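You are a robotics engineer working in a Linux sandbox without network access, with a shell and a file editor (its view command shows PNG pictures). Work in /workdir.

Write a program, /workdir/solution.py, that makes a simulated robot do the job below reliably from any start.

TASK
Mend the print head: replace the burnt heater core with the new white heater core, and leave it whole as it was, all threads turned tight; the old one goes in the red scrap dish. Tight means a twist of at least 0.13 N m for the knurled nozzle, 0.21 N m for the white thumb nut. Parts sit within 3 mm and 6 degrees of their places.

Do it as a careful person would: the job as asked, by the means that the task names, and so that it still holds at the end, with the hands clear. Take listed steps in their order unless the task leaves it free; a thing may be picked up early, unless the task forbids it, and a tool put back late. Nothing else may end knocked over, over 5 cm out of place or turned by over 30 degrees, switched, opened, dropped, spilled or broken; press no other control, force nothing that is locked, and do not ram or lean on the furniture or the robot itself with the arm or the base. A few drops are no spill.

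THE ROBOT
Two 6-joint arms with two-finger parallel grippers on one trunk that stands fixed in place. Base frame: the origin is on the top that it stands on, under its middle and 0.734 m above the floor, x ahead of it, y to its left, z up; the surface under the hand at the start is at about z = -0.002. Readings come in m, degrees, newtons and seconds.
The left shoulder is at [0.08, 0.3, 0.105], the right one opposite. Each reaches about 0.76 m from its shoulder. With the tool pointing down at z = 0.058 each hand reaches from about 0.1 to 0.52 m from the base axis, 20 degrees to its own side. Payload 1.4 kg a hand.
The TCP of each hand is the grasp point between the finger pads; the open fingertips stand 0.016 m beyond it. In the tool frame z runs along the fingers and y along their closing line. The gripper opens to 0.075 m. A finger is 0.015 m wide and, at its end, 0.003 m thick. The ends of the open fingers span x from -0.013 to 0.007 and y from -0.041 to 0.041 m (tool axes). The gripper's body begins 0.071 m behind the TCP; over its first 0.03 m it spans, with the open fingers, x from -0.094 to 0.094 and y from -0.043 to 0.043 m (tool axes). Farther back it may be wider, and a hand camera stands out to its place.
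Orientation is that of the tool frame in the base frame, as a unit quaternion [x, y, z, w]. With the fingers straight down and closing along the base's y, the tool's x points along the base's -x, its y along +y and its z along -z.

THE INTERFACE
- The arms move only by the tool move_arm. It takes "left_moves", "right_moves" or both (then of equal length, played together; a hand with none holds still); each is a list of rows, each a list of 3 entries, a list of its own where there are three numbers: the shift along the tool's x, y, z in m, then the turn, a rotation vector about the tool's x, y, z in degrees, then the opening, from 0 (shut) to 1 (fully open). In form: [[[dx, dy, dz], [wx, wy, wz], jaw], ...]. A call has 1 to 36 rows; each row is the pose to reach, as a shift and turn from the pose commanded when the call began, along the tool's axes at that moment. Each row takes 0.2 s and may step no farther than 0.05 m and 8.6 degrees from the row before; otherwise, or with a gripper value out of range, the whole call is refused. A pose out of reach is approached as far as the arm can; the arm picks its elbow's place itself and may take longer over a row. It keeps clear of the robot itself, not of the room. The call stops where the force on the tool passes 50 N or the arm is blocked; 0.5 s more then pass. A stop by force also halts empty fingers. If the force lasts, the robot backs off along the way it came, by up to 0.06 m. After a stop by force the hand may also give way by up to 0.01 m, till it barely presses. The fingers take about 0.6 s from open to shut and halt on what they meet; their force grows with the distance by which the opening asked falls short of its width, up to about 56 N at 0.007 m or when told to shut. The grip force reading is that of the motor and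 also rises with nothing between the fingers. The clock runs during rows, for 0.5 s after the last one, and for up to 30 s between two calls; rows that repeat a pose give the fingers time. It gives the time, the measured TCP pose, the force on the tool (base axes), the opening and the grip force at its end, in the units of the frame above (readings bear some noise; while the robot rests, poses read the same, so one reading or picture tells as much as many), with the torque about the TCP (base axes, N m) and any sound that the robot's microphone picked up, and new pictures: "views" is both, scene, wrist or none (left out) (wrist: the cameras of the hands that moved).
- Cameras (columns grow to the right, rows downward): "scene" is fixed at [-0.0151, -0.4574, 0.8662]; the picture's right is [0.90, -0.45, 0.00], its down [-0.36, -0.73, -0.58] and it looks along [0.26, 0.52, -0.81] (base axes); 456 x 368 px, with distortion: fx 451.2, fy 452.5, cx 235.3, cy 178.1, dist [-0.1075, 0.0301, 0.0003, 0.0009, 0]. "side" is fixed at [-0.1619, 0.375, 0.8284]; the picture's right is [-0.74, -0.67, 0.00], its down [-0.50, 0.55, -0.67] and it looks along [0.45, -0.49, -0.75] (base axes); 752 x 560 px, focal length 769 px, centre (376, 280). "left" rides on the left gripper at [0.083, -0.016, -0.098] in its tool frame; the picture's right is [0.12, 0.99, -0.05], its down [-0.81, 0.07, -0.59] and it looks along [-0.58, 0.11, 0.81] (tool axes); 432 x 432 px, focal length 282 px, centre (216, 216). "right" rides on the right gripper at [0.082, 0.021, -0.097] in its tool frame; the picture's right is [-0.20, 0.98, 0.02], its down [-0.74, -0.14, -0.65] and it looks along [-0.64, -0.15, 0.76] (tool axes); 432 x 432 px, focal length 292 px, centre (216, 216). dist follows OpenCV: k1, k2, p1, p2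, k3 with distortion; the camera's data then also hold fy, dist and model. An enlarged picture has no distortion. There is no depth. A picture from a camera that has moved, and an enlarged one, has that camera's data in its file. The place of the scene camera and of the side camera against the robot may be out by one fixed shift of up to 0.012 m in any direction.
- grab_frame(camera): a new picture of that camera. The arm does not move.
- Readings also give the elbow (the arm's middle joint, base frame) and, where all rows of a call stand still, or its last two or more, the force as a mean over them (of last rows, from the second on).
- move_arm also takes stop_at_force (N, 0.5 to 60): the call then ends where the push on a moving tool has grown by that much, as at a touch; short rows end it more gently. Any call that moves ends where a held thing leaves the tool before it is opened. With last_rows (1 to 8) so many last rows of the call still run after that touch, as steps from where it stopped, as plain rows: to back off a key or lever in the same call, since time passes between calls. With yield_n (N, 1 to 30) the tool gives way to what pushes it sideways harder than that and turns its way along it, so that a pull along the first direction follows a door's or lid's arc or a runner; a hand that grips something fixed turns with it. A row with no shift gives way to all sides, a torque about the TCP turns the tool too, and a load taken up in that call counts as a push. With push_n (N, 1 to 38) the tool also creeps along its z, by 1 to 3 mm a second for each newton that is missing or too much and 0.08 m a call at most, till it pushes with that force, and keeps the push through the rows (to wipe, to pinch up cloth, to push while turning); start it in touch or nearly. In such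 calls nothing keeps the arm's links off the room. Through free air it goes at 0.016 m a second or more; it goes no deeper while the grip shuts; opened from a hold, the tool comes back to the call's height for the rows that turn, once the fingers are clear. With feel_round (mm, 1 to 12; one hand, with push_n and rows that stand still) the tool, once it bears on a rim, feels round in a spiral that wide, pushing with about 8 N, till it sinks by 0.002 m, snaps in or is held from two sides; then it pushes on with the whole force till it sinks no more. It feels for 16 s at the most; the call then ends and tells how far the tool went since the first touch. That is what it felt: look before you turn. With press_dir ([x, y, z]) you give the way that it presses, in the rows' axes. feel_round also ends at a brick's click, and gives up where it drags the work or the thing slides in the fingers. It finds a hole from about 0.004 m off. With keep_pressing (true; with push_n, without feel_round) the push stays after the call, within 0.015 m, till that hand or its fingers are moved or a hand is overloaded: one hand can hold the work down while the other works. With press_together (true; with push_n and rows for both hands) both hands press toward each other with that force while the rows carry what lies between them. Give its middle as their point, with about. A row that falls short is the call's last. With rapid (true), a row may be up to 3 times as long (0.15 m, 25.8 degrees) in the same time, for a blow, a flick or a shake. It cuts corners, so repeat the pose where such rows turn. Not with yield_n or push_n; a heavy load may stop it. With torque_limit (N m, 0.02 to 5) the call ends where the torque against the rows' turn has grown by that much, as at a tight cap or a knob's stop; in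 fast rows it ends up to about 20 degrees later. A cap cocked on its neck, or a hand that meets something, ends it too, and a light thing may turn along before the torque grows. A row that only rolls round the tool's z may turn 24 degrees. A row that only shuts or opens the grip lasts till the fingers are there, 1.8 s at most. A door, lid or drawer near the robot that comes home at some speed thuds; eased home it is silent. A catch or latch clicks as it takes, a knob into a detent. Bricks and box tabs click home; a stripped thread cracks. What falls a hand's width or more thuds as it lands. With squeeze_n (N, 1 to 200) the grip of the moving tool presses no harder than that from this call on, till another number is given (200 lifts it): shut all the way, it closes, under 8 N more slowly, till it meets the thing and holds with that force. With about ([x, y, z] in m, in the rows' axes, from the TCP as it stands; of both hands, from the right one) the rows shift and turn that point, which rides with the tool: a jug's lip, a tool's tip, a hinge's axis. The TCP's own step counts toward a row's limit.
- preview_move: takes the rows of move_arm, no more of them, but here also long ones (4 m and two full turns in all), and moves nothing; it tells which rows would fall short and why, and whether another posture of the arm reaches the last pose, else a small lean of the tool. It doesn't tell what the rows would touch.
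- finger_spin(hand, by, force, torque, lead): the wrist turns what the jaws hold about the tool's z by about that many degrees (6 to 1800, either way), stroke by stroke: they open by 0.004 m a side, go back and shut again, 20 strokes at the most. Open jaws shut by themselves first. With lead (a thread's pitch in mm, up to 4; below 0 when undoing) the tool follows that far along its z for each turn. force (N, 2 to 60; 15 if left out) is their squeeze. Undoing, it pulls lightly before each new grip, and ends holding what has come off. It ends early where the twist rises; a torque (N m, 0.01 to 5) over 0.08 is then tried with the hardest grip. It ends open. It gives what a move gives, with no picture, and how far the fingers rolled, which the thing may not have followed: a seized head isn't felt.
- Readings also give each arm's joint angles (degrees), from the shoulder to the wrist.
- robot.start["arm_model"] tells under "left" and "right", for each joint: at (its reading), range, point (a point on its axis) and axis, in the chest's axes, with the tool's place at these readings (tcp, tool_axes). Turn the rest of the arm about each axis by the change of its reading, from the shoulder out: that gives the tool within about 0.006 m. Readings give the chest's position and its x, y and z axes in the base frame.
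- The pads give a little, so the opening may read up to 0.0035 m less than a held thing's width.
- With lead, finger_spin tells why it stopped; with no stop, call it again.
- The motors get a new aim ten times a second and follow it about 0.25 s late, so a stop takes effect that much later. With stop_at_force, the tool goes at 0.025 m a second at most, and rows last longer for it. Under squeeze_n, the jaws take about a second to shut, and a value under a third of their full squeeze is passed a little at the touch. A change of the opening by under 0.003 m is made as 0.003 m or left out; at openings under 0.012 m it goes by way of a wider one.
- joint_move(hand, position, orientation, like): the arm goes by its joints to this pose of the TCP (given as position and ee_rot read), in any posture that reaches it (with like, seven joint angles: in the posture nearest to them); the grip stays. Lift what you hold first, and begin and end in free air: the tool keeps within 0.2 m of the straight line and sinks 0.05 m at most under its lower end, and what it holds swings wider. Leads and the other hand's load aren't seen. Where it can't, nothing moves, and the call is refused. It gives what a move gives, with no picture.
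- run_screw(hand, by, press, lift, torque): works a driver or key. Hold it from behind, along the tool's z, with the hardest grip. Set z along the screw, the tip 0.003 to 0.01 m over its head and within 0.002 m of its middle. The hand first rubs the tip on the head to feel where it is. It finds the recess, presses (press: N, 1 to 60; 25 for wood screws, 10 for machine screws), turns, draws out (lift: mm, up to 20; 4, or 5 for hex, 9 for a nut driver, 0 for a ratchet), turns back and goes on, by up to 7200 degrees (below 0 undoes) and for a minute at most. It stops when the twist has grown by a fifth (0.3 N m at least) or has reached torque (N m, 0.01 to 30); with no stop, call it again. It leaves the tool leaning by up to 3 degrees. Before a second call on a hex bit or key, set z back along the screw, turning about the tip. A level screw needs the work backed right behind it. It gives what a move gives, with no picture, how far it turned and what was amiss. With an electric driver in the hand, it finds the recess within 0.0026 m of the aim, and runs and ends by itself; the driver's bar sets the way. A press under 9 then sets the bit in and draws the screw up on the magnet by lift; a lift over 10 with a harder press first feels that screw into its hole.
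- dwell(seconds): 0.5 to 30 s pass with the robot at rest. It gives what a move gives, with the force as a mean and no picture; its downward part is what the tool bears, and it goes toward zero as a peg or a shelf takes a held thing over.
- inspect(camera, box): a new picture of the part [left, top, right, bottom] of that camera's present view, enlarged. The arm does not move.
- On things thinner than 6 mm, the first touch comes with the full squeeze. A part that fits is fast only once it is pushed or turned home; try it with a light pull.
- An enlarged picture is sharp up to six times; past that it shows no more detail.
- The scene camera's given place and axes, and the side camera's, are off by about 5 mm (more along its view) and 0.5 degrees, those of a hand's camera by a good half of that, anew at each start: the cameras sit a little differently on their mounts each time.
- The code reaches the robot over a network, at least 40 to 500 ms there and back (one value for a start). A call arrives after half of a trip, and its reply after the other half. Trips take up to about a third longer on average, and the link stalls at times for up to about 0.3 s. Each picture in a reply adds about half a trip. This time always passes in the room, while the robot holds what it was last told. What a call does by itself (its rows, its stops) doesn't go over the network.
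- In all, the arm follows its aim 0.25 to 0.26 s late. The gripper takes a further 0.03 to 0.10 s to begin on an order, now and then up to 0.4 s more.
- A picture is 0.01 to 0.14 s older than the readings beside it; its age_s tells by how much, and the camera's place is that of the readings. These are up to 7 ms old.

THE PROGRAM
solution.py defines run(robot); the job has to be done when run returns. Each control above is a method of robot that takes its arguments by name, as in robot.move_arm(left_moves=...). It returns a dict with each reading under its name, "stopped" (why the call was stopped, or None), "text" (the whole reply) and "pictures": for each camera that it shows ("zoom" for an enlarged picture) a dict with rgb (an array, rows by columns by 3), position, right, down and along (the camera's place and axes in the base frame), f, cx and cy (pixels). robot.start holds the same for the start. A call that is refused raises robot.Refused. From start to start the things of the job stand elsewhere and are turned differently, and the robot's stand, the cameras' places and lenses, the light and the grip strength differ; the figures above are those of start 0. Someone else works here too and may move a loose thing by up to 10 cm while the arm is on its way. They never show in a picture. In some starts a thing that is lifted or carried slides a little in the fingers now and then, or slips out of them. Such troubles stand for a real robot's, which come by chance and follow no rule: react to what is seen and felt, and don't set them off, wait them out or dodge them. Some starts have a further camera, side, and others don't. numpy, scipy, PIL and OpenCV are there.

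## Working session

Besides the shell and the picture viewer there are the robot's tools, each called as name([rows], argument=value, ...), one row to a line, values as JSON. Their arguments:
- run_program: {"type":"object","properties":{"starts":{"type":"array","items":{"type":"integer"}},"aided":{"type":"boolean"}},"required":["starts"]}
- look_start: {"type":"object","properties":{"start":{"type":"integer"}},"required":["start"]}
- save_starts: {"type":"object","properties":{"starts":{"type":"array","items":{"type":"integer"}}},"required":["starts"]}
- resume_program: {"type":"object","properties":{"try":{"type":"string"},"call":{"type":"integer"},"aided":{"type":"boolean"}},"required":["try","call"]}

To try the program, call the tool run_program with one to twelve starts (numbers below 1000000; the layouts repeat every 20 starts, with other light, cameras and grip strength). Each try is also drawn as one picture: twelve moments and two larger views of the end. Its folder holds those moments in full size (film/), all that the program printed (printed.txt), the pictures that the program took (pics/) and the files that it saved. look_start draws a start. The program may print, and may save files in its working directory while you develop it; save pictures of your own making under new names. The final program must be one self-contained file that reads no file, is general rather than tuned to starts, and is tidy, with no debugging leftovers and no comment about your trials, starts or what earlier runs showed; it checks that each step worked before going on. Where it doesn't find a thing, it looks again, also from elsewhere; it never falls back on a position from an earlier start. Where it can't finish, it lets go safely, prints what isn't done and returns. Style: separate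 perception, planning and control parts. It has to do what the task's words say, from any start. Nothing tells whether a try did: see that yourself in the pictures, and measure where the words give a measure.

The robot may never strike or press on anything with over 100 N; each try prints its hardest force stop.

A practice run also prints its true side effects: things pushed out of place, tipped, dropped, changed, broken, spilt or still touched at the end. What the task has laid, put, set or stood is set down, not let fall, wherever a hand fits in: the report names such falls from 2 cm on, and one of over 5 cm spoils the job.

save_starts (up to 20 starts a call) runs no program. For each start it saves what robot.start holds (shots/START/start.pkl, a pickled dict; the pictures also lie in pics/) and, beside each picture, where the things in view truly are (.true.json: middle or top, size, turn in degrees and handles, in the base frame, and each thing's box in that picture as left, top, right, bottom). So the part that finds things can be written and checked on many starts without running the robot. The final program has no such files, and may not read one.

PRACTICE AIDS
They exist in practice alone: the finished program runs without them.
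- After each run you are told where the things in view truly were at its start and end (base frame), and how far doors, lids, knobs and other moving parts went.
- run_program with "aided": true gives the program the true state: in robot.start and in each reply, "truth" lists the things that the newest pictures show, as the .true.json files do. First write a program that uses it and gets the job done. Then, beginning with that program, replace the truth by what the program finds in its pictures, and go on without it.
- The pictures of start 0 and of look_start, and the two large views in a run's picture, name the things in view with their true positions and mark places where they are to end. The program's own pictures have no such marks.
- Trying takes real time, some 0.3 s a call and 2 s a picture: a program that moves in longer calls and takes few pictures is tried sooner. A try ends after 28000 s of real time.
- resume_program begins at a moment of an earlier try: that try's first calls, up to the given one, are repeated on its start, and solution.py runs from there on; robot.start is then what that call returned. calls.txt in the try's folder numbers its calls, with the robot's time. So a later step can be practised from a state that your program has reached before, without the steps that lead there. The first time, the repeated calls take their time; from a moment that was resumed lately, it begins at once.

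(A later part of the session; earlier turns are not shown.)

```bash
cd /workdir && sed -n 531,960p solution.py
```

```text
def resemblance(picture, poses, body):
    """How well, from -1 to 1, the colours on and around a body agree with those of the models."""
    names, seen = colours_round(picture, poses, body)
    if len(names) < 400:
        return -1.0
    expected, seen = tone([picture.colours[name] for name in names]), tone(seen)
    expected, seen = expected - expected.mean(0), seen - seen.mean(0)
    return float((expected * seen).sum() / (norm(expected) * norm(seen) + 1e-6))


def learn_shade(picture, poses, body):
    """Makes the colours that the picture expects as bright as they show on and around the body."""
    names, seen = colours_round(picture, poses, body)
    for name in set(names):
        colour = np.array(picture.colours[name])
        picture.colours[name] = colour * np.clip(np.median(seen[names == name].sum(1)) / colour.sum(), 0.25, 1.5)


def patches(mask, least):
    """The outlines of the mask's patches of at least so many pixels."""
    found, _ = cv2.findContours(mask.astype(np.uint8), cv2.RETR_EXTERNAL, cv2.CHAIN_APPROX_NONE)
    return [patch[:, 0] for patch in found if cv2.contourArea(patch) >= least]


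def bare_wood(picture):
    """Which pixels show the bare bench."""
    mask = cv2.morphologyEx((picture.woody & picture.clear).astype(np.uint8), cv2.MORPH_OPEN, np.ones((3, 3)))
    _, labels, stats, _ = cv2.connectedComponentsWithStats(mask, connectivity=4)
    return (mask > 0) & (stats[labels, cv2.CC_STAT_AREA] > 600)


def red_things(picture):
    red, green, blue = np.moveaxis(picture.rgb + 5.0, 2, 0)
    return (red > 1.8 * green) & (red > 1.5 * blue) & (green - blue < 0.22 * (red - blue)) & picture.clear


def head_guesses(picture, scale):
    """Poses of the whole head that explain a blue patch as its cover, the best first."""
    red, green, blue = np.moveaxis(picture.rgb + 10.0, 2, 0)
    view, sketch, guesses = inv(picture.pose), 'sketch of the head', []
    for patch in patches((blue > 1.5 * red) & (blue > 1.2 * green), 20):
        place = picture.on_level(patch.mean(0), 90)
        width = np.sqrt(cv2.contourArea(patch)) * apply(view, place)[2] / picture.f
        if 16 < width < 50 and norm(place) < 900:
            poses = [frame(place - [0, 0, 90], (0, 0, yaw)) for yaw in range(0, 360, 10)]
            scores = [resemblance(picture, {sketch: view @ pose @ scale}, sketch) for pose in poses]
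            guesses.append((max(scores), poses[np.argmax(scores)]))
    return [pose for score, pose in sorted(guesses, key=lambda guess: -guess[0]) if score > 0.45]


def find_dish(pictures, grid, level):
    """The middle of the red patch that is most like the square dish, or None."""
    seen = sum(picture.from_above(picture.clear, grid, level + 15) for picture in pictures)
    red = sum(picture.from_above(red_things(picture), grid, level + 15) for picture in pictures)
    mask = cv2.morphologyEx((red > 0.5 * seen + 0.1).astype(np.uint8), cv2.MORPH_OPEN, np.ones((3, 3)))
    best, best_score = None, 0.6
    for patch in patches(mask, 100):
        rim = grid[patch[:, 1], patch[:, 0]].astype(np.float32)
        middle, sides, _ = cv2.minAreaRect(rim)
        score = cv2.contourArea(rim) / max(sides) ** 2
        if 55 < min(sides) and max(sides) < 115 and score > best_score:
            best, best_score = np.array(middle), score
    return best


def part_guesses(picture, name, grid, level):
    """Places where the picture shows a spot of the part's colour, the best first."""
    step = tone(COLOURS[SHAPES[name][0].colour]) - tone(picture.wood)
    change = (tone(picture.rgb) - tone(picture.wood)) / norm(step)
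    like = change @ step / norm(step)
    unlike = np.sqrt(np.maximum((change ** 2).sum(2) - like ** 2, 0))
    likeness = np.clip(np.minimum(like, 2.5 - like) - 0.7 * unlike - 0.2, 0, 0.5) * picture.clear
    likeness = picture.from_above(likeness, grid, level + 8)
    bare = picture.from_above(bare_wood(picture), grid, level)
    size = HANDLING[name].width / norm(grid[0, 1] - grid[0, 0])
    score = cv2.GaussianBlur(likeness, (0, 0), 0.35 * size) - cv2.GaussianBlur(likeness, (0, 0), size)
    score *= cv2.GaussianBlur(bare, (0, 0), size) ** 2
    peaks = (score > 0.01) & (score == cv2.dilate(score, np.ones((int(2 * size), int(2 * size)))))
    return grid[peaks][np.argsort(-score[peaks])]


class Eye:
    """The hand camera of one arm; it keeps that arm's World up to date."""

    PIVOT = frame((15, 0, 60))
    SHADE = 190.0  # things this near the camera lie in the hand's shade

    def __init__(self, arm):
        self.arm, self.world = arm, World()
        self.wood = COLOURS['wood']
        self.wide = Picture(arm.robot.start['pictures'][arm.side], self.wood)
        self.mount = inv(arm.read) @ self.wide.pose
        self.views, self.wood_samples = [], []
        self.bench = square_grid(arm.chain.points[0], 640, 2.5).astype(np.float32)

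    def shoot(self, points=None, margin=8.0):
        """A picture, enlarged about the points if they are given."""
        arm, wide = self.arm, self.wide
        camera = arm.pose() @ self.mount
        if points is None:
            data = arm.robot.grab_frame(camera=arm.side)['pictures'][arm.side]
        else:
            local = apply(inv(camera), np.atleast_2d(points))
            pixels = wide.project(local)
            half = np.ptp(pixels, axis=0).max() / 2 + margin * wide.f / max(local[:, 2].min(), 10)
            half = int(np.clip(half, wide.size[0] / 12, wide.size.min() / 2))
            middle = np.clip((pixels.min(0) + pixels.max(0)) / 2, half, wide.size - half).astype(int)
            box = np.r_[middle - half, middle + half].tolist()
            data = arm.robot.inspect(camera=arm.side, box=box)['pictures']['zoom']
        picture = Picture(data, self.wood)
        picture.pose = camera
        picture.clear = ~picture.silhouette(solids_at(self.hand(self.mount)), 5)
        return picture

    def hand(self, mount):
        """The fingers and what they hold, as poses in the camera."""
        world = self.world
        poses = {name: inv(mount) @ frame((0, side * self.arm.opening / 2, 0)) for name, side in FINGERS.items()}
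        if world.held:
            poses[world.held] = inv(mount) @ world.hold @ world.scale()
        return poses

    def scene(self, picture, head, taller=0.0):
        """The head at this pose, the parts on it and the hand, as poses in the camera."""
        head = inv(picture.pose) @ head @ self.world.scale(taller)
        parts = {name: head @ frame(SEATS[name]) @ up(rise / self.world.height)
                 for name, rise in self.world.seated.items()}
        return {'head': head, **parts, **self.hand(self.mount)}

    def calibrate_mount(self):
        """Finds how the camera sits on the hand from the fingers' outlines; gives the share that was met."""
        tips = apply(self.arm.pose(), [(0, 35, 16), (0, -35, 16), (0, 0, -20)])
        for points, spread, reaches in ((None, 2.5, (20, 14, 10, 6, 3, 3)), (tips, 0.5, (6, 3, 3))):
            x, share = fit(self.shoot(points), lambda x: self.hand(nudge(self.mount, x)), list(FINGERS),
                           [spread] * 3 + [spread / 14] * 3, reaches)
            if share < 0.4:
                break
            self.mount = nudge(self.mount, x)
        return share

    def see_head(self, head, spread, reaches, margin=8.0):
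        """Fits the head near the given pose: the picture, the pose, its added height in % and the fit's share."""
        box = [(x, y, z) for x in (-30, 55) for y in (-28, 30) for z in (10, 100)]
        picture = self.shoot(apply(head @ self.world.scale(), box), margin)

        def placed(x):
            return nudge(head @ self.PIVOT, x) @ inv(self.PIVOT)

        x, share = fit(picture, lambda x: self.scene(picture, placed(x), x[6]),
                       ['head', *(name for name in self.world.seated if name not in THREADS)], spread, reaches)
        return picture, placed(x), x[6], share

    def study_head(self, head, spread, reaches, margin=8.0):
        """Takes a view of the head into the calibration, if the head is there."""
        world = self.world
        picture, head, taller, share = self.see_head(head, spread, reaches, margin)
        if share < 0.55:
            return False
        local = inv(picture.pose) @ head
        local[:3, 3] /= world.width
        self.views.append((self.arm.q.copy(), local))
        shape = world.height * (1 + taller / 100) / world.width
        world.head, world.width = calibrate(self.arm.chain, self.views, self.mount, self.PIVOT)
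        world.height = shape * world.width
        self.arm.forget_bias()
        return True

    def search_head(self):
        """Looks for the head in a wide picture, and learns the wood's colour from around it."""
        picture = self.shoot()
        taller = 8 / (1 + 2 * len(self.views))
        for guess in head_guesses(picture, self.world.scale())[:2]:
            if self.study_head(guess, [20, 20, 25, 3, 3, 12, taller], (40, 28, 20, 12, 8, 5, 3, 3), 35):
                pixels = picture.pixels(apply(guess, lathe([(100, 0), (135, 0), (170, 0)], (10, 0))))
                u, v = pixels[picture.holds(pixels)].astype(int).T
                self.wood_samples.extend(picture.rgb[v, u][picture.clear[v, u]] + 1.0)
                sums = np.sum(self.wood_samples, axis=1, keepdims=True)
                self.wood = np.median(self.wood_samples / sums, axis=0) * np.median(sums)
                return

    def locate(self):
        """Finds the tool's true pose from the head's outlines; gives the picture."""
        for spread, reaches in ((3, (16, 10, 6, 3, 3)), (8, (36, 24, 16, 10, 6, 3, 3))):
            picture, seen, _, share = self.see_head(self.world.head, [spread] * 3 + [spread / 4] * 3 + [0.01], reaches)
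            if share > 0.5:
                picture.pose = self.world.head @ inv(seen) @ picture.pose
                self.arm.correct(picture.pose @ inv(self.mount))
                return picture
        raise Trouble('the head is not to be seen where it was')

    def fit_part(self, picture, name, pose, spread, reaches, axes=np.eye(4), squash=0.0):
        """Refines a part's pose; spread tells how far it may shift and turn in the given axes, squash
        how much it is flattened along their y.  Gives the pose and how sure it is, from 0 to 1, that
        the part is there."""
        others, view, across = self.scene(picture, self.world.head), inv(picture.pose), (inv(pose) @ axes)[:, 1]
        scale = (np.eye(4) - squash * np.outer(across, across)) @ self.world.scale()

        def placed(x):
            return nudge(pose, np.r_[axes[:3, :3] @ x[:3], axes[:3, :3] @ x[3:]])

        def poses(x):
            return {**others, name: view @ placed(x) @ scale}

        if norm(apply(view, pose[:3, 3])) < self.SHADE:
            learn_shade(picture, poses(np.zeros(6)), name)
        x, share = fit(picture, poses, [name], spread, reaches)
        alike = resemblance(picture, poses(x), name)
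        return placed(x), np.sqrt(share * max(alike, 0))

    def see_loose(self, name, poses, reach):
        """Looks for a part within reach of any of the poses; gives its pose and how sure that is."""
        world, guesses = self.world, []
        picture = self.shoot(world.corners(name, poses[0]), reach + 8)
        view = inv(picture.pose)
        for pose in poses:
            edges = outline(picture, solids_at({name: view @ pose @ world.scale()}), [name])
            if edges is not None and reach > 10:
                shift = slide(picture, edges, reach * picture.f / (view @ pose)[2, 3])
                pose = frame(picture.on_level(picture.pixels(pose[:3, 3]) + shift, pose[2, 3]) - pose[:3, 3]) @ pose
            guesses.append((resemblance(picture, {name: view @ pose @ world.scale()}, name), pose))
        best_of_tilt = {round(tilt(pose)): pose for _, pose in sorted(guesses, key=lambda guess: guess[0])}
        fits = [self.fit_part(picture, name, pose, [4, 4, 2, 0.01, 0.01, 8 if name == 'duct' or slant % 180 else 0.01],
                              (20, 12, 8, 4, 3)) for slant, pose in best_of_tilt.items()]
        return max(fits, key=lambda found: found[1])

    def search_part(self, picture, name):
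        """Looks closer at the spots of a wide picture that might be the part; True if one is."""
        world = self.world
        for place in part_guesses(picture, name, self.bench, world.level())[:5]:
            if all(norm(place - world.middle(*other)[:2]) > 15 for other in world.loose.items()):
                pose, sure = self.see_loose(name, world.resting_poses(name, place), 25)
                if sure > 0.62:
                    world.loose[name] = pose
                    return True
        return False

    def see_held(self):
        """Finds how the part sits in the fingers; it may have slid or swung in them."""
        world, name, tool = self.world, self.world.held, self.arm.pose()
        picture = self.shoot(world.corners(name, tool @ world.hold), 14)
        picture.clear[:] = True
        squash = max(0.0, 0.98 - self.arm.opening / (HANDLING[name].width * world.width)) * (name == 'cover')
        spread = np.array([1.5, 0.3, 0.8, 0.3, 2, 2 if name == 'duct' else 0.01])
        pose, sure = self.fit_part(picture, name, tool @ world.hold, spread, (20, 12, 8, 4, 3), tool, squash)
        if sure < 0.6:
            fits = [self.fit_part(picture, name, tool @ nudge(world.hold, [0, 0, sunk, 0, swung, 0]),
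                                  spread * [2, 1, 4, 1, 4, 1], (30, 20, 12, 8, 4, 3), tool, squash)
                    for sunk in (0, 4) for swung in (-20, 0, 20)]
            pose, sure = max([(pose, sure + 0.1), *fits], key=lambda found: found[1])
        if sure < 0.5:
            raise Trouble(f'the {name} does not sit well in the fingers')
        world.hold = inv(tool) @ pose

    def see_seated(self, name, least=0.35):
        """Looks at the head and measures how high above its seat the part sits."""
        world, picture = self.world, self.locate()
        seat = world.seat(name)
        pose, sure = self.fit_part(picture, name, up(world.seated.get(name, rest_of(name))) @ seat,
                                   [0.1, 0.1, 3, 0.2, 0.2, 0.2], (10, 6, 4, 3))
        if sure < least:
            raise Trouble(f'the {name} is not to be seen on the head')
        world.seated[name] = pose[2, 3] - seat[2, 3]
        return world.seated[name]

    def shoot_bench(self):
        """A wide picture in which the head, being known, counts as not seen."""
        picture = self.shoot()
        picture.clear &= ~picture.silhouette(solids_at(self.scene(picture, self.world.head)), 2)
        return picture

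    def share_round(self, mask_of, spot, radius):
        """How much of what a new picture shows round the spot is of the kind that mask_of picks."""
        picture, grid = self.shoot(), square_grid(spot, radius, 2)
        seen = (picture.from_above(picture.clear, grid, spot[2]) > 0.9) & (norm(grid - spot[:2], axis=2) < radius)
        share = (picture.from_above(mask_of(picture), grid, spot[2])[seen].sum() + 10) / (seen.sum() + 10)
        return share


# ======================================================================================
# Planning: kinematics and their calibration
# ======================================================================================

JOINTS = [0, 1, 3, 4, 5, 6]


class Chain:
    """One arm's kinematics, as read and as it truly stands (joint offsets and sag under weight)."""

    SAG = np.array([0, 0.03, 0.15, 0.6, 0.3, 0])
    SAG_SPREAD = np.array([0.01, 0.08, 0.15, 0.6, 0.6, 0.01])

    def __init__(self, start, side):
        model = start['arm_model'][side]
        chest = np.array([0, 0, start['chest position'][2]])
        self.home = np.array(model['at'])[JOINTS]
        self.low, self.high = (np.array(model['range'])[JOINTS] + [3.5, -3.5]).T
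        self.points = (np.array(model['point'])[JOINTS] + chest) * 1e3
        self.axes = np.array(model['axis'])[JOINTS]
        self.axes /= norm(self.axes, axis=1)[:, None]
        axes = Rotation.from_matrix(np.array(model['tool_axes']).T)
        self.tool = frame((np.array(model['tcp']) + chest) * 1e3, axes.as_rotvec(degrees=True))
        self.inward = np.sign(self.axes[0, 2])
        self.offset, self.sag = np.zeros(6), np.zeros(6)

    def links(self, q):
        """The tool's pose, and a point and the axis of each joint."""
        pose, points, axes = np.eye(4), np.empty((6, 3)), np.empty((6, 3))
        for i in range(6):
            points[i], axes[i] = apply(pose, self.points[i]), pose[:3, :3] @ self.axes[i]
            step = frame(turn=self.axes[i] * (q[i] - self.home[i]))
            step[:3, 3] = self.points[i] - step[:3, :3] @ self.points[i]
            pose = pose @ step
        return pose @ self.tool, points, axes

    def read_pose(self, q):
        return self.links(q)[0]

    def load(self, q):
        """The torque of the arm's weight at each joint, roughly, in N m."""
        tool, p, axes = self.links(q)
        centres = np.array([p[0], (p[1] + p[2]) / 2, 0.35 * p[2] + 0.65 * p[3], p[4], p[5],
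                            apply(tool, (-30, 0, -90))])
        weights = np.array([0, 12, 14, 4, 4, 7.0])
        levers = np.array([weights[i:] @ (centres[i:] - p[i]) for i in range(6)]) / 1e3
        return levers[:, 0] * axes[:, 1] - levers[:, 1] * axes[:, 0]

    def bent(self, q):
        return q + self.offset + self.sag * self.load(q)

    def true_pose(self, q):
        return self.read_pose(self.bent(q))

    def solve(self, pose, q, as_read=False):
        """Joint readings that bring the tool to the pose; at a joint's end the tool leans instead."""
        q, scale = np.array(q, float), np.array([1, 1, 1, 0.2, 0.2, 0.2])
        low, high = (self.low - 10, self.high + 10) if as_read else (self.low, self.high)
        for _ in range(60):
            now, points, axes = self.links(q if as_read else self.bent(q))
            error = gap(pose, now) * scale
            slopes = np.c_[np.radians(np.cross(axes, now[:3, 3] - points)), axes].T * scale[:, None]
            free = np.ones(6, bool)
            for _ in range(3):
                part, step = slopes[:, free], np.zeros(6)
                step[free] = np.linalg.solve(part.T @ part + 1e-4 * np.eye(free.sum()), part.T @ error)
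                blocked = ((q >= high) & (step > 0)) | ((q <= low) & (step < 0))
                if not blocked.any():
                    break
                free &= ~blocked
            largest = abs(step).max()
            q = np.clip(q + step * 15 / max(largest, 15), low, high)
            if largest < 2e-3:
                break
        return q

    def posture(self, pose):
        """The joint readings for the pose, with the elbow up."""
        roll = np.clip(-self.inward * self.roll(pose), -110, 110)
        return self.solve(pose, [self.inward * self.bearing(pose[:3, 3]), 25, 78, 70, 90, roll])

    def reaches(self, pose):
        miss = gap(pose, self.true_pose(self.posture(pose)))
        return norm(miss[:3]) < 0.5 and norm(miss[3:]) < 0.7

    def bearing(self, position):
        return heading(np.asarray(position)[:2] - self.points[0, :2])

    def roll(self, pose):
        """How far the hand is turned from looking straight away from the shoulder."""
        return wrap(heading(pose[:3, 1]) - 90 - self.bearing(pose[:3, 3]))

    def distance(self, position):
        return norm(np.asarray(position)[:2] - self.points[0, :2])


def calibrate(chain, views, mount, pivot):
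    """Sets the chain's offsets and sag from views of the head, each the joint readings and the pose
    in the camera of a head of unit width.  Gives the head's pose and width."""
    loads = [chain.load(q) for q, _ in views]
    last = chain.read_pose(views[-1][0]) @ mount @ views[-1][1]

    def misses(x):
        head, rows = frame(x[12:15], (0, 0, x[15])) @ pivot, []
        for (q, unit), load in zip(views, loads):
            camera = chain.read_pose(q + x[:6] + x[6:12] * load) @ mount
            miss = gap(camera @ frame(unit[:3, 3] * (x[16] - 1)) @ unit @ pivot, head)
            ray = head[:3, 3] - camera[:3, 3]
            far = max(1.0, norm(unit[:3, 3]) / 280)
            across = miss[:3] - (1 - 1 / far ** 2) * ray * (miss[:3] @ ray) / (ray @ ray)
            rows += [across / (0.5 * far), miss[3:] / (0.17 * far ** 2)]
        return np.r_[np.ravel(rows), x[:6] / 2, (x[6:12] - chain.SAG) / chain.SAG_SPREAD,
                     x[14] / 6, (x[16] - 0.96) / 0.06]

    start = np.r_[chain.offset, chain.SAG, last[:2, 3], 0, heading(last[:3, 0]), 0.96]
    x = least_squares(misses, start, loss='soft_l1', f_scale=2).x
    chain.offset, chain.sag = x[:6], x[6:12]
    return frame(x[12:15], (0, 0, x[15])), x[16]


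# ======================================================================================
# Planning: free space, grasps and paths
# ======================================================================================

class BenchMap:
    """The room above the bench, but for the head and the dish: space is free where a picture shows
    bare wood through it, and where it is hardly seen but lies over free space."""

    CELL, LAYER, LAYERS = 5.0, 12.0, 28

    def __init__(self, pictures, centre, world):
        self.grid, self.level = square_grid(centre, 680, self.CELL), world.level()
        masks = [np.dstack([picture.clear, bare_wood(picture)]) for picture in pictures]
        local = apply(inv(world.head @ world.scale()), np.dstack([self.grid, np.zeros(self.grid.shape[:2])]))
        known = (abs(local[..., :2] - [10, 12]) < [72, 55]).all(2) | (norm(self.grid - world.dish, axis=2) < 60)
        free, rooms = known, []
        for height in self.level + self.LAYER * np.arange(self.LAYERS):
            seen, bare = np.moveaxis(sum(picture.from_above(mask, self.grid, height) > 0.9
                                         for picture, mask in zip(pictures, masks)), 2, 0)
            free = known | (bare > 0) | (free & (seen < 3))
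            rooms.append(self.CELL * (distance_transform_edt(free) - distance_transform_edt(~free)))
        self.rooms = np.array(rooms, np.int16)

    def room(self, points):
        """How far each point is, on its level, from space that is not known to be free."""
        cells = np.clip(((points[..., :2] - self.grid[0, 0]) / self.CELL).round().astype(int), 0, len(self.grid) - 1)
        layers = np.clip((points[..., 2] - self.level) // self.LAYER, 0, self.LAYERS - 1).astype(int)
        return self.rooms[layers, cells[..., 0], cells[..., 1]]


def hand_points(jaw, mount):
    """Points on the outside of the hand and of its camera, in the tool frame."""
```

```bash
cd /workdir && sed -n 961,1380p solution.py
```

```text
    finger = [(6, 3, 16), (-5, 3, 16), (-20, 4, -2), (6, 8, -12), (-34, 4, -16), (6, 15, -28), (-15, 10, -28),
              (-47, 4, -31), (-80, 4, -38), (6, 21, -42), (-15, 16, -42), *((x, 27, -56) for x in range(-90, 7, 16))]
    fingers = [(x, side * (jaw / 2 + y), z) for x, y, z in finger for side in (-1, 1)]
    body = [(x, y, z) for x in range(-94, 0, 18) for y in range(-45, 46, 18) for z in (-56, -95)]
    stalk = np.linspace((-5, 0, -103), mount[:3, 3] - [0, 0, 5], 8)
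    camera = apply(mount, [(x, y, z) for x in (-13, 0, 13) for y in (-13, 0, 13) for z in (0, -26)])
    return np.vstack([fingers, body, stalk, camera, lathe([(40, -130), (45, -170), (55, -210)], (-44, 0), 8)])


class Planner:
    """Chooses where and how the hand goes."""

    LEANS = (0, 5, 10, 15, 20, 28, 36)
    BACKWARD_LEANS = (-10, -20, -30)
    ROLLS = np.arange(-105, 106, 15)

    def __init__(self, chain, mount, world):
        self.chain, self.mount, self.world, self.map = chain, mount, world, None
        self.chosen, self.shunned = [], []

    def jaw(self, name):
        """The opening with which to go round a part."""
        return HANDLING[name].width * self.world.width + 14

    def distance_to_head(self, points):
        world = self.world
        local = apply(inv(world.head @ world.scale()), points)
        bodies = [solid.points for solid in HEAD] + [points_of(name) + SEATS[name] for name in world.seated]
        return np.min([norm(local - np.clip(local, body.min(0), body.max(0)), axis=-1) for body in bodies], axis=0)

    def distance_to_things(self, points, but=None):
        """How far the points are from the head, the dish and the loose parts."""
        world, distances = self.world, [self.distance_to_head(points)]
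        posts = [(world.dish, 55, 25)] if but != 'dish' else []
        for name, pose in world.loose.items():
            if name != but:
                part = world.corners(name, pose)
                middle, radius = cv2.minEnclosingCircle(part[:, :2].astype(np.float32))
                posts.append((middle, radius, part[:, 2].max() - world.level()))
        for middle, radius, height in posts:
            distances.append(np.maximum(norm(points[..., :2] - middle, axis=-1) - radius,
                                        points[..., 2] - world.level() - height))
        return np.min(distances, axis=0)

    def crowding(self, pose, jaw, but=None):
        """A cost that grows as the hand at this pose comes near anything but the thing named."""
        motor = apply(pose, (-44, 0, -190)) + apply(spin(self.chain.bearing(pose[:3, 3])), [(85, -25, 0), (85, 25, 0)])
        points = np.vstack([apply(pose, hand_points(jaw, self.mount)), motor])
        room = self.map.room(points[points[:, 2] > self.world.level() + 25])
        cost = norm(np.clip(25 - room, 0, 45)) / 3 + np.clip(55 - room.min(), 0, 55) / 6
        if but != 'head':
            distance = self.distance_to_things(points, but)
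            cost += sum(weight * norm(np.clip(near - distance, 0, near)) for near, weight in ((16, 1), (8, 6), (4, 12)))
        return cost

    def sees(self, name, tool):
        """Whether the head leaves the camera a free view of the loose part."""
        ray = np.linspace(apply(tool, self.mount[:3, 3]), self.world.middle(name, self.world.loose[name]), 40)
        return self.distance_to_head(ray).min() > 4

    def hover(self, name, tool):
        """How far above a grasp the hand has to stop for a look at the loose part."""
        return next((height for height in (50, 80, 110, 140) if self.sees(name, up(height) @ tool)), 170)

    def lookouts(self):
        """The views from aloft (see Arm.look_out) that cover the bench around and behind the head."""
        top = self.world.top()
        head = self.chain.inward * self.chain.bearing(top)
        far = np.clip((self.chain.distance(top) - 240) / 4.5, 5, 25)
        return ([(bearing, -25, 114) for bearing in (-35, 0, 35, 65) if abs(bearing - head) < 70]
                + [(min(head + 10, 55), far, 114), (head - 10, far, -114)]
                + [(bearing, -25, -114) for bearing in (65, 35, 0) if abs(bearing - head) < 50])

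    def viewpoint(self, place, roll, height):
        """A tool pose, this much higher than the head, from which the camera sees all round the place."""
        bearing, short = self.chain.bearing(place), max(0.0, 0.4 * (self.chain.distance(place) - 340))
        return pinch([*place[:2], self.world.top()[2]] + apply(spin(bearing), (-short, 0, height)), bearing + roll)

    def pinch_on(self, name, pose, roll, lean):
        """The tool's pose for gripping the upright part."""
        tip = HANDLING[name].tip * self.world.height + 5 * abs(np.sin(np.radians(lean)))
        return pinch(pose[:3, 3] + [0, 0, tip], self.chain.bearing(pose[:3, 3]) + roll, lean)

    def lift(self, name):
        """How far above its seat a part is clear of the head."""
        return HANDLING[name].entry * self.world.height + 5

    def best(self, options):
        """Of the options (cost, poses) the first pose of the cheapest whose poses are all in reach."""
        def cost(option):
            unlike = [norm(gap(option[1][0], pose) * [1, 1, 1, 1.5, 1.5, 0.7]) for pose in self.shunned]
            return option[0] + sum(3 * max(0.0, 40 - distance) for distance in unlike)

        for _, poses in sorted(options, key=cost):
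            if all(self.chain.reaches(pose) for pose in poses):
                self.chosen = poses[:1]
                return poses[0]
        raise Trouble('a place is out of reach')

    def shun(self):
        """Makes poses like the one chosen last dearer."""
        self.shunned += self.chosen
        self.chosen = []
        self.grasp_on_head.cache_clear()

    def grasps(self, name, pose, leans=LEANS):
        """The ways (cost, tool pose) to grip the upright part.  Straight ones are cheapest; the duct
        is gripped across its arm, best with its ear toward the camera."""
        ways = []
        for roll in self.ROLLS:
            off = abs(wrap(self.chain.bearing(pose[:3, 3]) + roll - heading(-pose[:3, 0]))) * (name == 'duct')
            if not 47 < off < 133:
                ways += [(0.5 * abs(lean) + 0.03 * abs(roll) + 0.1 * off, self.pinch_on(name, pose, roll, lean))
                         for lean in leans]
        return ways

    def righting_grasps(self, name, pose):
        """The ways (cost, tool pose) to grip a round part that has fallen over, across its axis.  The
        cheapest are those with which it can be set down most nearly upright."""
        world, ways = self.world, []
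        waist = apply(pose @ world.scale(), SHAPES[name][0].points.mean(0))
        yaws = heading(pose[:3, 2]) + np.array([0, 180]) if tilt(pose) < 170 else self.chain.bearing(waist) + self.ROLLS
        for yaw in yaws:
            for lean in (*self.LEANS, *self.BACKWARD_LEANS):
                tool = pinch(waist, yaw, lean) @ up(4)
                lowest = apply(tool, hand_points(0, self.mount))[:, 2].min()
                tool = up(max(0.0, world.level() + 1.2 - lowest)) @ tool
                left = tilt(self.stance(name, inv(tool) @ pose, waist))
                ways.append((0.2 * abs(lean) + max(left - 20, 0), tool))
        return ways

    @lru_cache
    def grasp_on_head(self, name):
        lift = up(self.lift(name))
        return self.best([(cost + 0.3 * self.crowding(tool, self.jaw(name), 'head'), [tool, lift @ tool])
                          for cost, tool in self.grasps(name, self.world.seat(name))])

    @lru_cache
    def stroke(self, name):
        """How far to roll either way, and how far to lean, for turning a threaded part."""
        raised, strokes = up(self.lift(name)) @ self.world.seat(name), []
        for lean in self.LEANS:
            roll = 0
            while roll <= 105 and all(self.chain.reaches(self.pinch_on(name, raised, way * roll, lean))
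                                      for way in (-1, 1)):
                roll += 15
            strokes.append((roll - 15, lean))
            if roll > 105:
                break
        roll, lean = max(strokes, key=lambda stroke: stroke[0] - 2 * stroke[1])
        if roll < 30:
            raise Trouble(f'the {name} is out of reach')
        return roll, lean

    def turns(self, pose):
        """The tool poses, one for each roll, that put the held part there at whatever turn."""
        back = inv(self.world.hold)
        now = self.chain.roll(pose @ back)
        return [nudge(pose, [0, 0, 0, 0, 0, roll - now]) @ back for roll in self.ROLLS]

    def suits_seat(self, name, hold):
        """Whether the part, with this pose in the tool, can be put on its seat."""
        least = self.stroke(name)[1] if name in THREADS else 180 - tilt(self.grasp_on_head(name))
        return least - 1 < lean_of(hold) < 40 and (
            name != 'duct' or self.chain.reaches(up(self.lift(name) - 3) @ self.world.seat(name) @ inv(hold)))

    def grasp_on_bench(self, name):
        """A grasp of the loose part, if there is room one with which it can also be put on its seat."""
        pose = self.world.loose[name]
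        if tilt(pose) > 10 and name == 'duct':
            raise Trouble('the duct lies on its back')
        ways = (self.righting_grasps(name, pose) if tilt(pose) > 10
                else self.grasps(name, pose, self.LEANS + self.BACKWARD_LEANS))
        return self.best([(cost + self.crowding(tool, self.jaw(name), name) + 0.5 * (self.hover(name, tool) - 50)
                           + 40 * (not self.suits_seat(name, inv(tool) @ pose)), [tool, up(20) @ tool])
                          for cost, tool in ways])

    def seating(self, name):
        """The pose on its seat to which to bring the held part; a round part may stand at any turn."""
        seat, options = self.world.seat(name), []
        if name == 'duct':
            return seat
        for tool in self.turns(seat):
            roll = self.chain.roll(tool)
            cost = -roll if name in THREADS else 0.1 * abs(roll) + self.crowding(tool, self.jaw(name), 'head')
            options.append((cost, [tool, up(self.lift(name) - 5) @ tool]))
        return self.best(options) @ self.world.hold

    def stance(self, name, hold, place):
        """The pose, as upright as the bench lets the hand make it, in which a held part touches down."""
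        pose = frame(turn=hold[1, :3] * (lean_of(hold) - np.clip(lean_of(hold), -32, 42)))
        return frame(place - [0, 0, self.world.corners(name, pose)[:, 2].min()]) @ pose

    def setting_down(self, spots, but=None):
        """The tool pose that stands the held part on the best of the spots (cost, place)."""
        name, hold = self.world.held, self.world.hold
        return self.best([(cost + 0.05 * abs(roll) + self.crowding(tool, self.jaw(name), but), [tool, up(30) @ tool])
                          for cost, place in spots
                          for roll, tool in zip(self.ROLLS, self.turns(self.stance(name, hold, place)))])

    def parking_spots(self):
        """Free spots (cost, place) of the bench near the head."""
        world = self.world
        places = square_grid(world.top(), 300, 15).reshape(-1, 2)
        places = np.c_[places, np.full(len(places), world.level())]
        need = 62 if world.held == 'duct' else 30
        room = np.minimum(self.map.room(places), self.distance_to_things(places))
        for place in world.taken:
            room = np.minimum(room, norm(places - place, axis=1) - 20)
        reach = norm(places[:, :2] - self.chain.points[0, :2], axis=1)
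        away = norm(places[:, :2] - world.top()[:2], axis=1)
        cost = (0.08 * abs(away - 150) + 0.5 * np.maximum(abs(reach - 280) - 80, 0)
                + 0.4 * np.maximum(need + 25 - room, 0) + 4 * np.maximum(need - room, 0)
                + 0.3 * np.maximum(110 - self.map.room(places + [0, 0, 90]), 0))
        return [(cost[i], places[i]) for i in np.argsort(cost)[:12] if room[i] > 0.6 * need]

    def route(self, start, end, jaw):
        """Poses from start up, over and down to end, clear of the head and of tall things."""
        chain = self.chain
        turn = chain.roll(end) - chain.roll(start) + wrap(chain.bearing(end[:3, 3]) - chain.bearing(start[:3, 3]))
        step, routes = np.r_[end[:2, 3] - start[:2, 3], 0, 0, 0, turn], []
        for extra in (0, 60, 130, 200):
            height = max(self.world.top()[2] + 38 + extra, end[2, 3])
            first, last = up(height - start[2, 3]) @ start, up(height - end[2, 3]) @ end
            for bend in (0, -0.25, 0.25):
                middle = nudge(first, step / 2 + bend * np.array([-step[1], step[0], 0, 0, 0, 0]))
                costs = [self.crowding(pose, jaw, 'head') for pose in line(first, middle, 25) + line(middle, last, 25)]
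                cost = max(costs) + np.mean(costs) + 0.4 * extra + 12 * abs(bend)
                routes.append((cost + max(170 - chain.distance(middle[:3, 3]), 0), [first, middle, last, end]))
        return min(routes, key=lambda route: route[0])[1]


# ======================================================================================
# Control: one arm
# ======================================================================================

class Arm:
    """Plays joint paths as rows of move_arm and keeps the commanded joints (aim) in step."""

    WIDE = 75.0
    ALOFT = 380.0
    STIFFNESS = np.array([1.45, 1.45, 1.45, 0.17, 0.17, 0.17])  # N m a degree

    def __init__(self, robot, side):
        self.robot, self.side, self.chain, self.snapped = robot, side, Chain(robot.start, side), False
        self.take(robot.start)
        self.aim, self.jaw = self.q.copy(), min(self.opening, self.WIDE)
        self.forget_bias()

    def take(self, reply):
        def read(name):
            return np.array(reply[f'{self.side}_{name}'], float)
        self.read = frame(read('position') * 1e3, Rotation.from_quat(read('ee_rot')).as_rotvec(degrees=True))
        self.q = self.chain.solve(self.read, read('joint angles')[JOINTS], as_read=True)
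        self.force = read('mean force' if f'{self.side}_mean force' in reply else 'wrist_force')
        self.torque, self.opening, self.text = read('torque'), float(read('opening')) * 1e3, reply.get('text', '')
        self.snapped = 'snap' in self.text or (self.snapped and 'pop' not in self.text)

    def forget_bias(self):
        """bias is how far the tool was last seen from where the calibration puts it, trim how much
        farther than its goal it has to be sent."""
        self.bias, self.trim, self.goal = np.zeros(6), np.zeros(6), self.chain.true_pose(self.aim)

    def correct(self, tool):
        self.bias = gap(tool, self.chain.true_pose(self.q))

    def pose(self):
        """Where the tool is by the joint readings and the last look."""
        return nudge(self.chain.true_pose(self.q), self.bias)

    def lag(self):
        """How far the tool is held off its goal."""
        return gap(self.pose(), self.goal)

    def twist(self):
        """The torque against a clockwise turn, from its reading and from how far the wrist gives."""
        give = gap(self.read, self.chain.read_pose(self.aim))[5]
        return (self.torque[2] + 0.125 * give) / 2

    def play(self, path, jaws=None, **options):
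        """Runs the joint path, with an opening for each point of it."""
        path, jaws = list(path), [self.jaw] * len(path) if jaws is None else list(jaws)
        while path:
            back, steps = inv(self.chain.read_pose(self.aim)), [np.zeros(6)]
            for q in path[:36]:
                step = gap(back @ self.chain.read_pose(q), np.eye(4))
                if norm(step[3:] - steps[-1][3:]) > 180:
                    step[3:] *= 1 - 360 / norm(step[3:])
                steps.append(step)
            rows = [[(step[:3] / 1e3).tolist(), step[3:].tolist(), float(np.clip(jaw / self.WIDE, 0, 1))]
                    for step, jaw in zip(steps[1:], jaws)]
            strides = norm(np.diff(steps, axis=0).reshape(-1, 2, 3), axis=2)
            rapid = {'rapid': True} if (strides > [48, 8.3]).any() else {}
            reply = self.robot.move_arm(**{f'{self.side}_moves': rows}, **rapid, **options)
            self.take(reply)
            self.aim, self.jaw = path[len(rows) - 1], jaws[len(rows) - 1]
            del path[:len(rows)], jaws[:len(rows)]
            if reply['stopped'] or 'out of reach' in self.text:
                self.aim, self.goal, self.trim = self.q.copy(), self.pose(), np.zeros(6)
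                kind = Slip if 'left the tool' in self.text else Blocked
                raise kind(f"a move was cut short ({reply['stopped'] or 'out of reach'})")

    def follow(self, poses, jaws=None, shake=0.0):
        """Goes through the poses, one a row; a dying shake at the end lets the joints' friction go."""
        path = [self.aim]
        for pose in poses:
            path.append(self.chain.solve(nudge(pose, self.trim - self.bias), path[-1]))
        if shake:
            swing = shake * np.array([0.6, 1, -1, 1, 1, 1])
            path += [path[-1] + swing * (1 - i / 8) * (-1) ** i for i in range(9)]
        self.goal = poses[-1]
        self.play(path[1:], jaws and (jaws + jaws[-1:] * len(path))[:len(path) - 1])

    def move(self, pose, pace=20, shake=0.0):
        self.follow(line(self.goal, pose, pace) + [pose], shake=shake)

    def settle(self, pose, within=0.7):
        """Brings the tool to the pose as nearly as its friction lets it."""
        for slack in (1, 1, 1.3, 1.7, 2.2):
            self.move(pose, 8, shake=0.7)
            miss = self.lag()[:3]
            if norm(miss) < within * slack:
                return
            self.trim[:3] -= 0.7 * miss / slack ** 2
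            if norm(miss) > 7 or norm(self.trim) > 9:
                raise Blocked('something is in the way of the hand')

    def relax(self):
        """Stops pushing against whatever holds the tool."""
        self.trim = np.zeros(6)
        self.move(self.pose())

    def push(self, force):
        """Bears straight down with about this force, without tipping the soft wrist."""
        tool, points, axes = self.chain.links(self.q)
        torques = np.cross(axes, tool[:3, 3] - points) @ [0, 0, -force] / 1e3
        self.swing(self.chain.solve(nudge(self.goal, self.trim - self.bias), self.q) + torques / self.STIFFNESS, 0.2)

    def grip(self, jaw, **options):
        self.play([self.aim] * 2, [jaw] * 2, **options)

    def swing(self, q, speed=1.0):
        """Goes straight, joint by joint, to the readings q."""
        count = int(max(abs(q - self.aim) / [7, 5, 5, 5, 7, 16]) / speed) + 1
        self.play([*np.linspace(self.aim, q, count + 1)[1:], q])

    def high_over(self, place):
        """The leaning pose, above everything on the bench, from which the hand comes down to a place."""
        bearing, reach = self.chain.bearing(place), np.clip(self.chain.distance(place), 230, 340)
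        return pinch(self.chain.points[0] * [1, 1, 0] + apply(spin(bearing), (reach, 0, self.ALOFT)), bearing, 45)

    def is_aloft(self):
        return self.goal[2, 3] > self.ALOFT - 50

    def rise(self):
        if not self.is_aloft():
            self.move(up(max(0.0, 160 - self.goal[2, 3])) @ self.goal)
            self.move(self.high_over(self.goal[:3, 3]), 30)

    def swing_aloft(self, q):
        """Swings to q; the hand hangs lowest halfway through a roll, so the arm is raised there."""
        if abs(q[5] - self.aim[5]) > 60:
            self.swing((q + self.aim) / 2 - [0, 0, 12, 0, 0, 0])
        self.swing(q)
        self.forget_bias()

    def look_out(self, bearing, shoulder, wrist):
        """Holds the camera high over the bench at an inward bearing, looking outward with the wrist
        at 114 and inward at -114.  With the shoulder at -10 the elbow stays over the base."""
        self.rise()
        self.swing_aloft(np.array([bearing, shoulder, 51 - shoulder, 84, 90, wrist], float))

    def come_down(self, pose):
        self.swing_aloft(self.chain.posture(self.high_over(pose[:3, 3])))
        self.move(pose)


# ======================================================================================
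# Control: the skills of the arm that does the work
# ======================================================================================

class Worker:
    LIGHT, FIRM, HARDEST = 12, 40, 200  # squeezes; under the light one the fingers slip on a seated thread

    def __init__(self, eye):
        self.eye, self.arm, self.world = eye, eye.arm, eye.world
        self.plan = Planner(self.arm.chain, eye.mount, self.world)
        self.drags = [0.05]  # the twist that the wrist's own friction shows

    # ---- Looking round

    def study_head(self):
        """Calibrates the camera and the arm from close views all round the head."""
        arm, eye = self.arm, self.eye
        arm.grip(60)
        arm.come_down(self.plan.viewpoint(self.world.top(), 0, 55))
        mounted, good = eye.calibrate_mount(), 0
        if not eye.study_head(self.world.head, [10, 10, 10, 2, 2, 3, 4], (40, 30, 20, 12, 8, 5, 3, 3), 25):
            raise Trouble('the head is not to be seen from close by')
        for roll in (50, 100, 0, -50, -100):
            arm.move(self.plan.viewpoint(self.world.top(), roll, 25), shake=1.0)
            if mounted < 0.8:
                mounted = max(mounted, eye.calibrate_mount())
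            good += eye.study_head(self.world.head, [5, 5, 5, 1.5, 1.5, 1.5, 0.5], (24, 16, 10, 6, 3, 3))
        if mounted < 0.45 or good < 3:
            raise Trouble('the hand camera could not be calibrated')

    def survey(self, lost=None):
        """Maps the bench from aloft, and finds the dish and the lost part."""
        arm, eye, world = self.arm, self.eye, self.world
        arm.rise()
        arm.grip(0)
        pictures = []
        for view in self.plan.lookouts():
            arm.look_out(*view)
            pictures.append(eye.shoot_bench())
            if lost and lost not in world.loose:
                eye.search_part(pictures[-1], lost)
        dish = find_dish(pictures, eye.bench, world.level())
        if dish is None:
```

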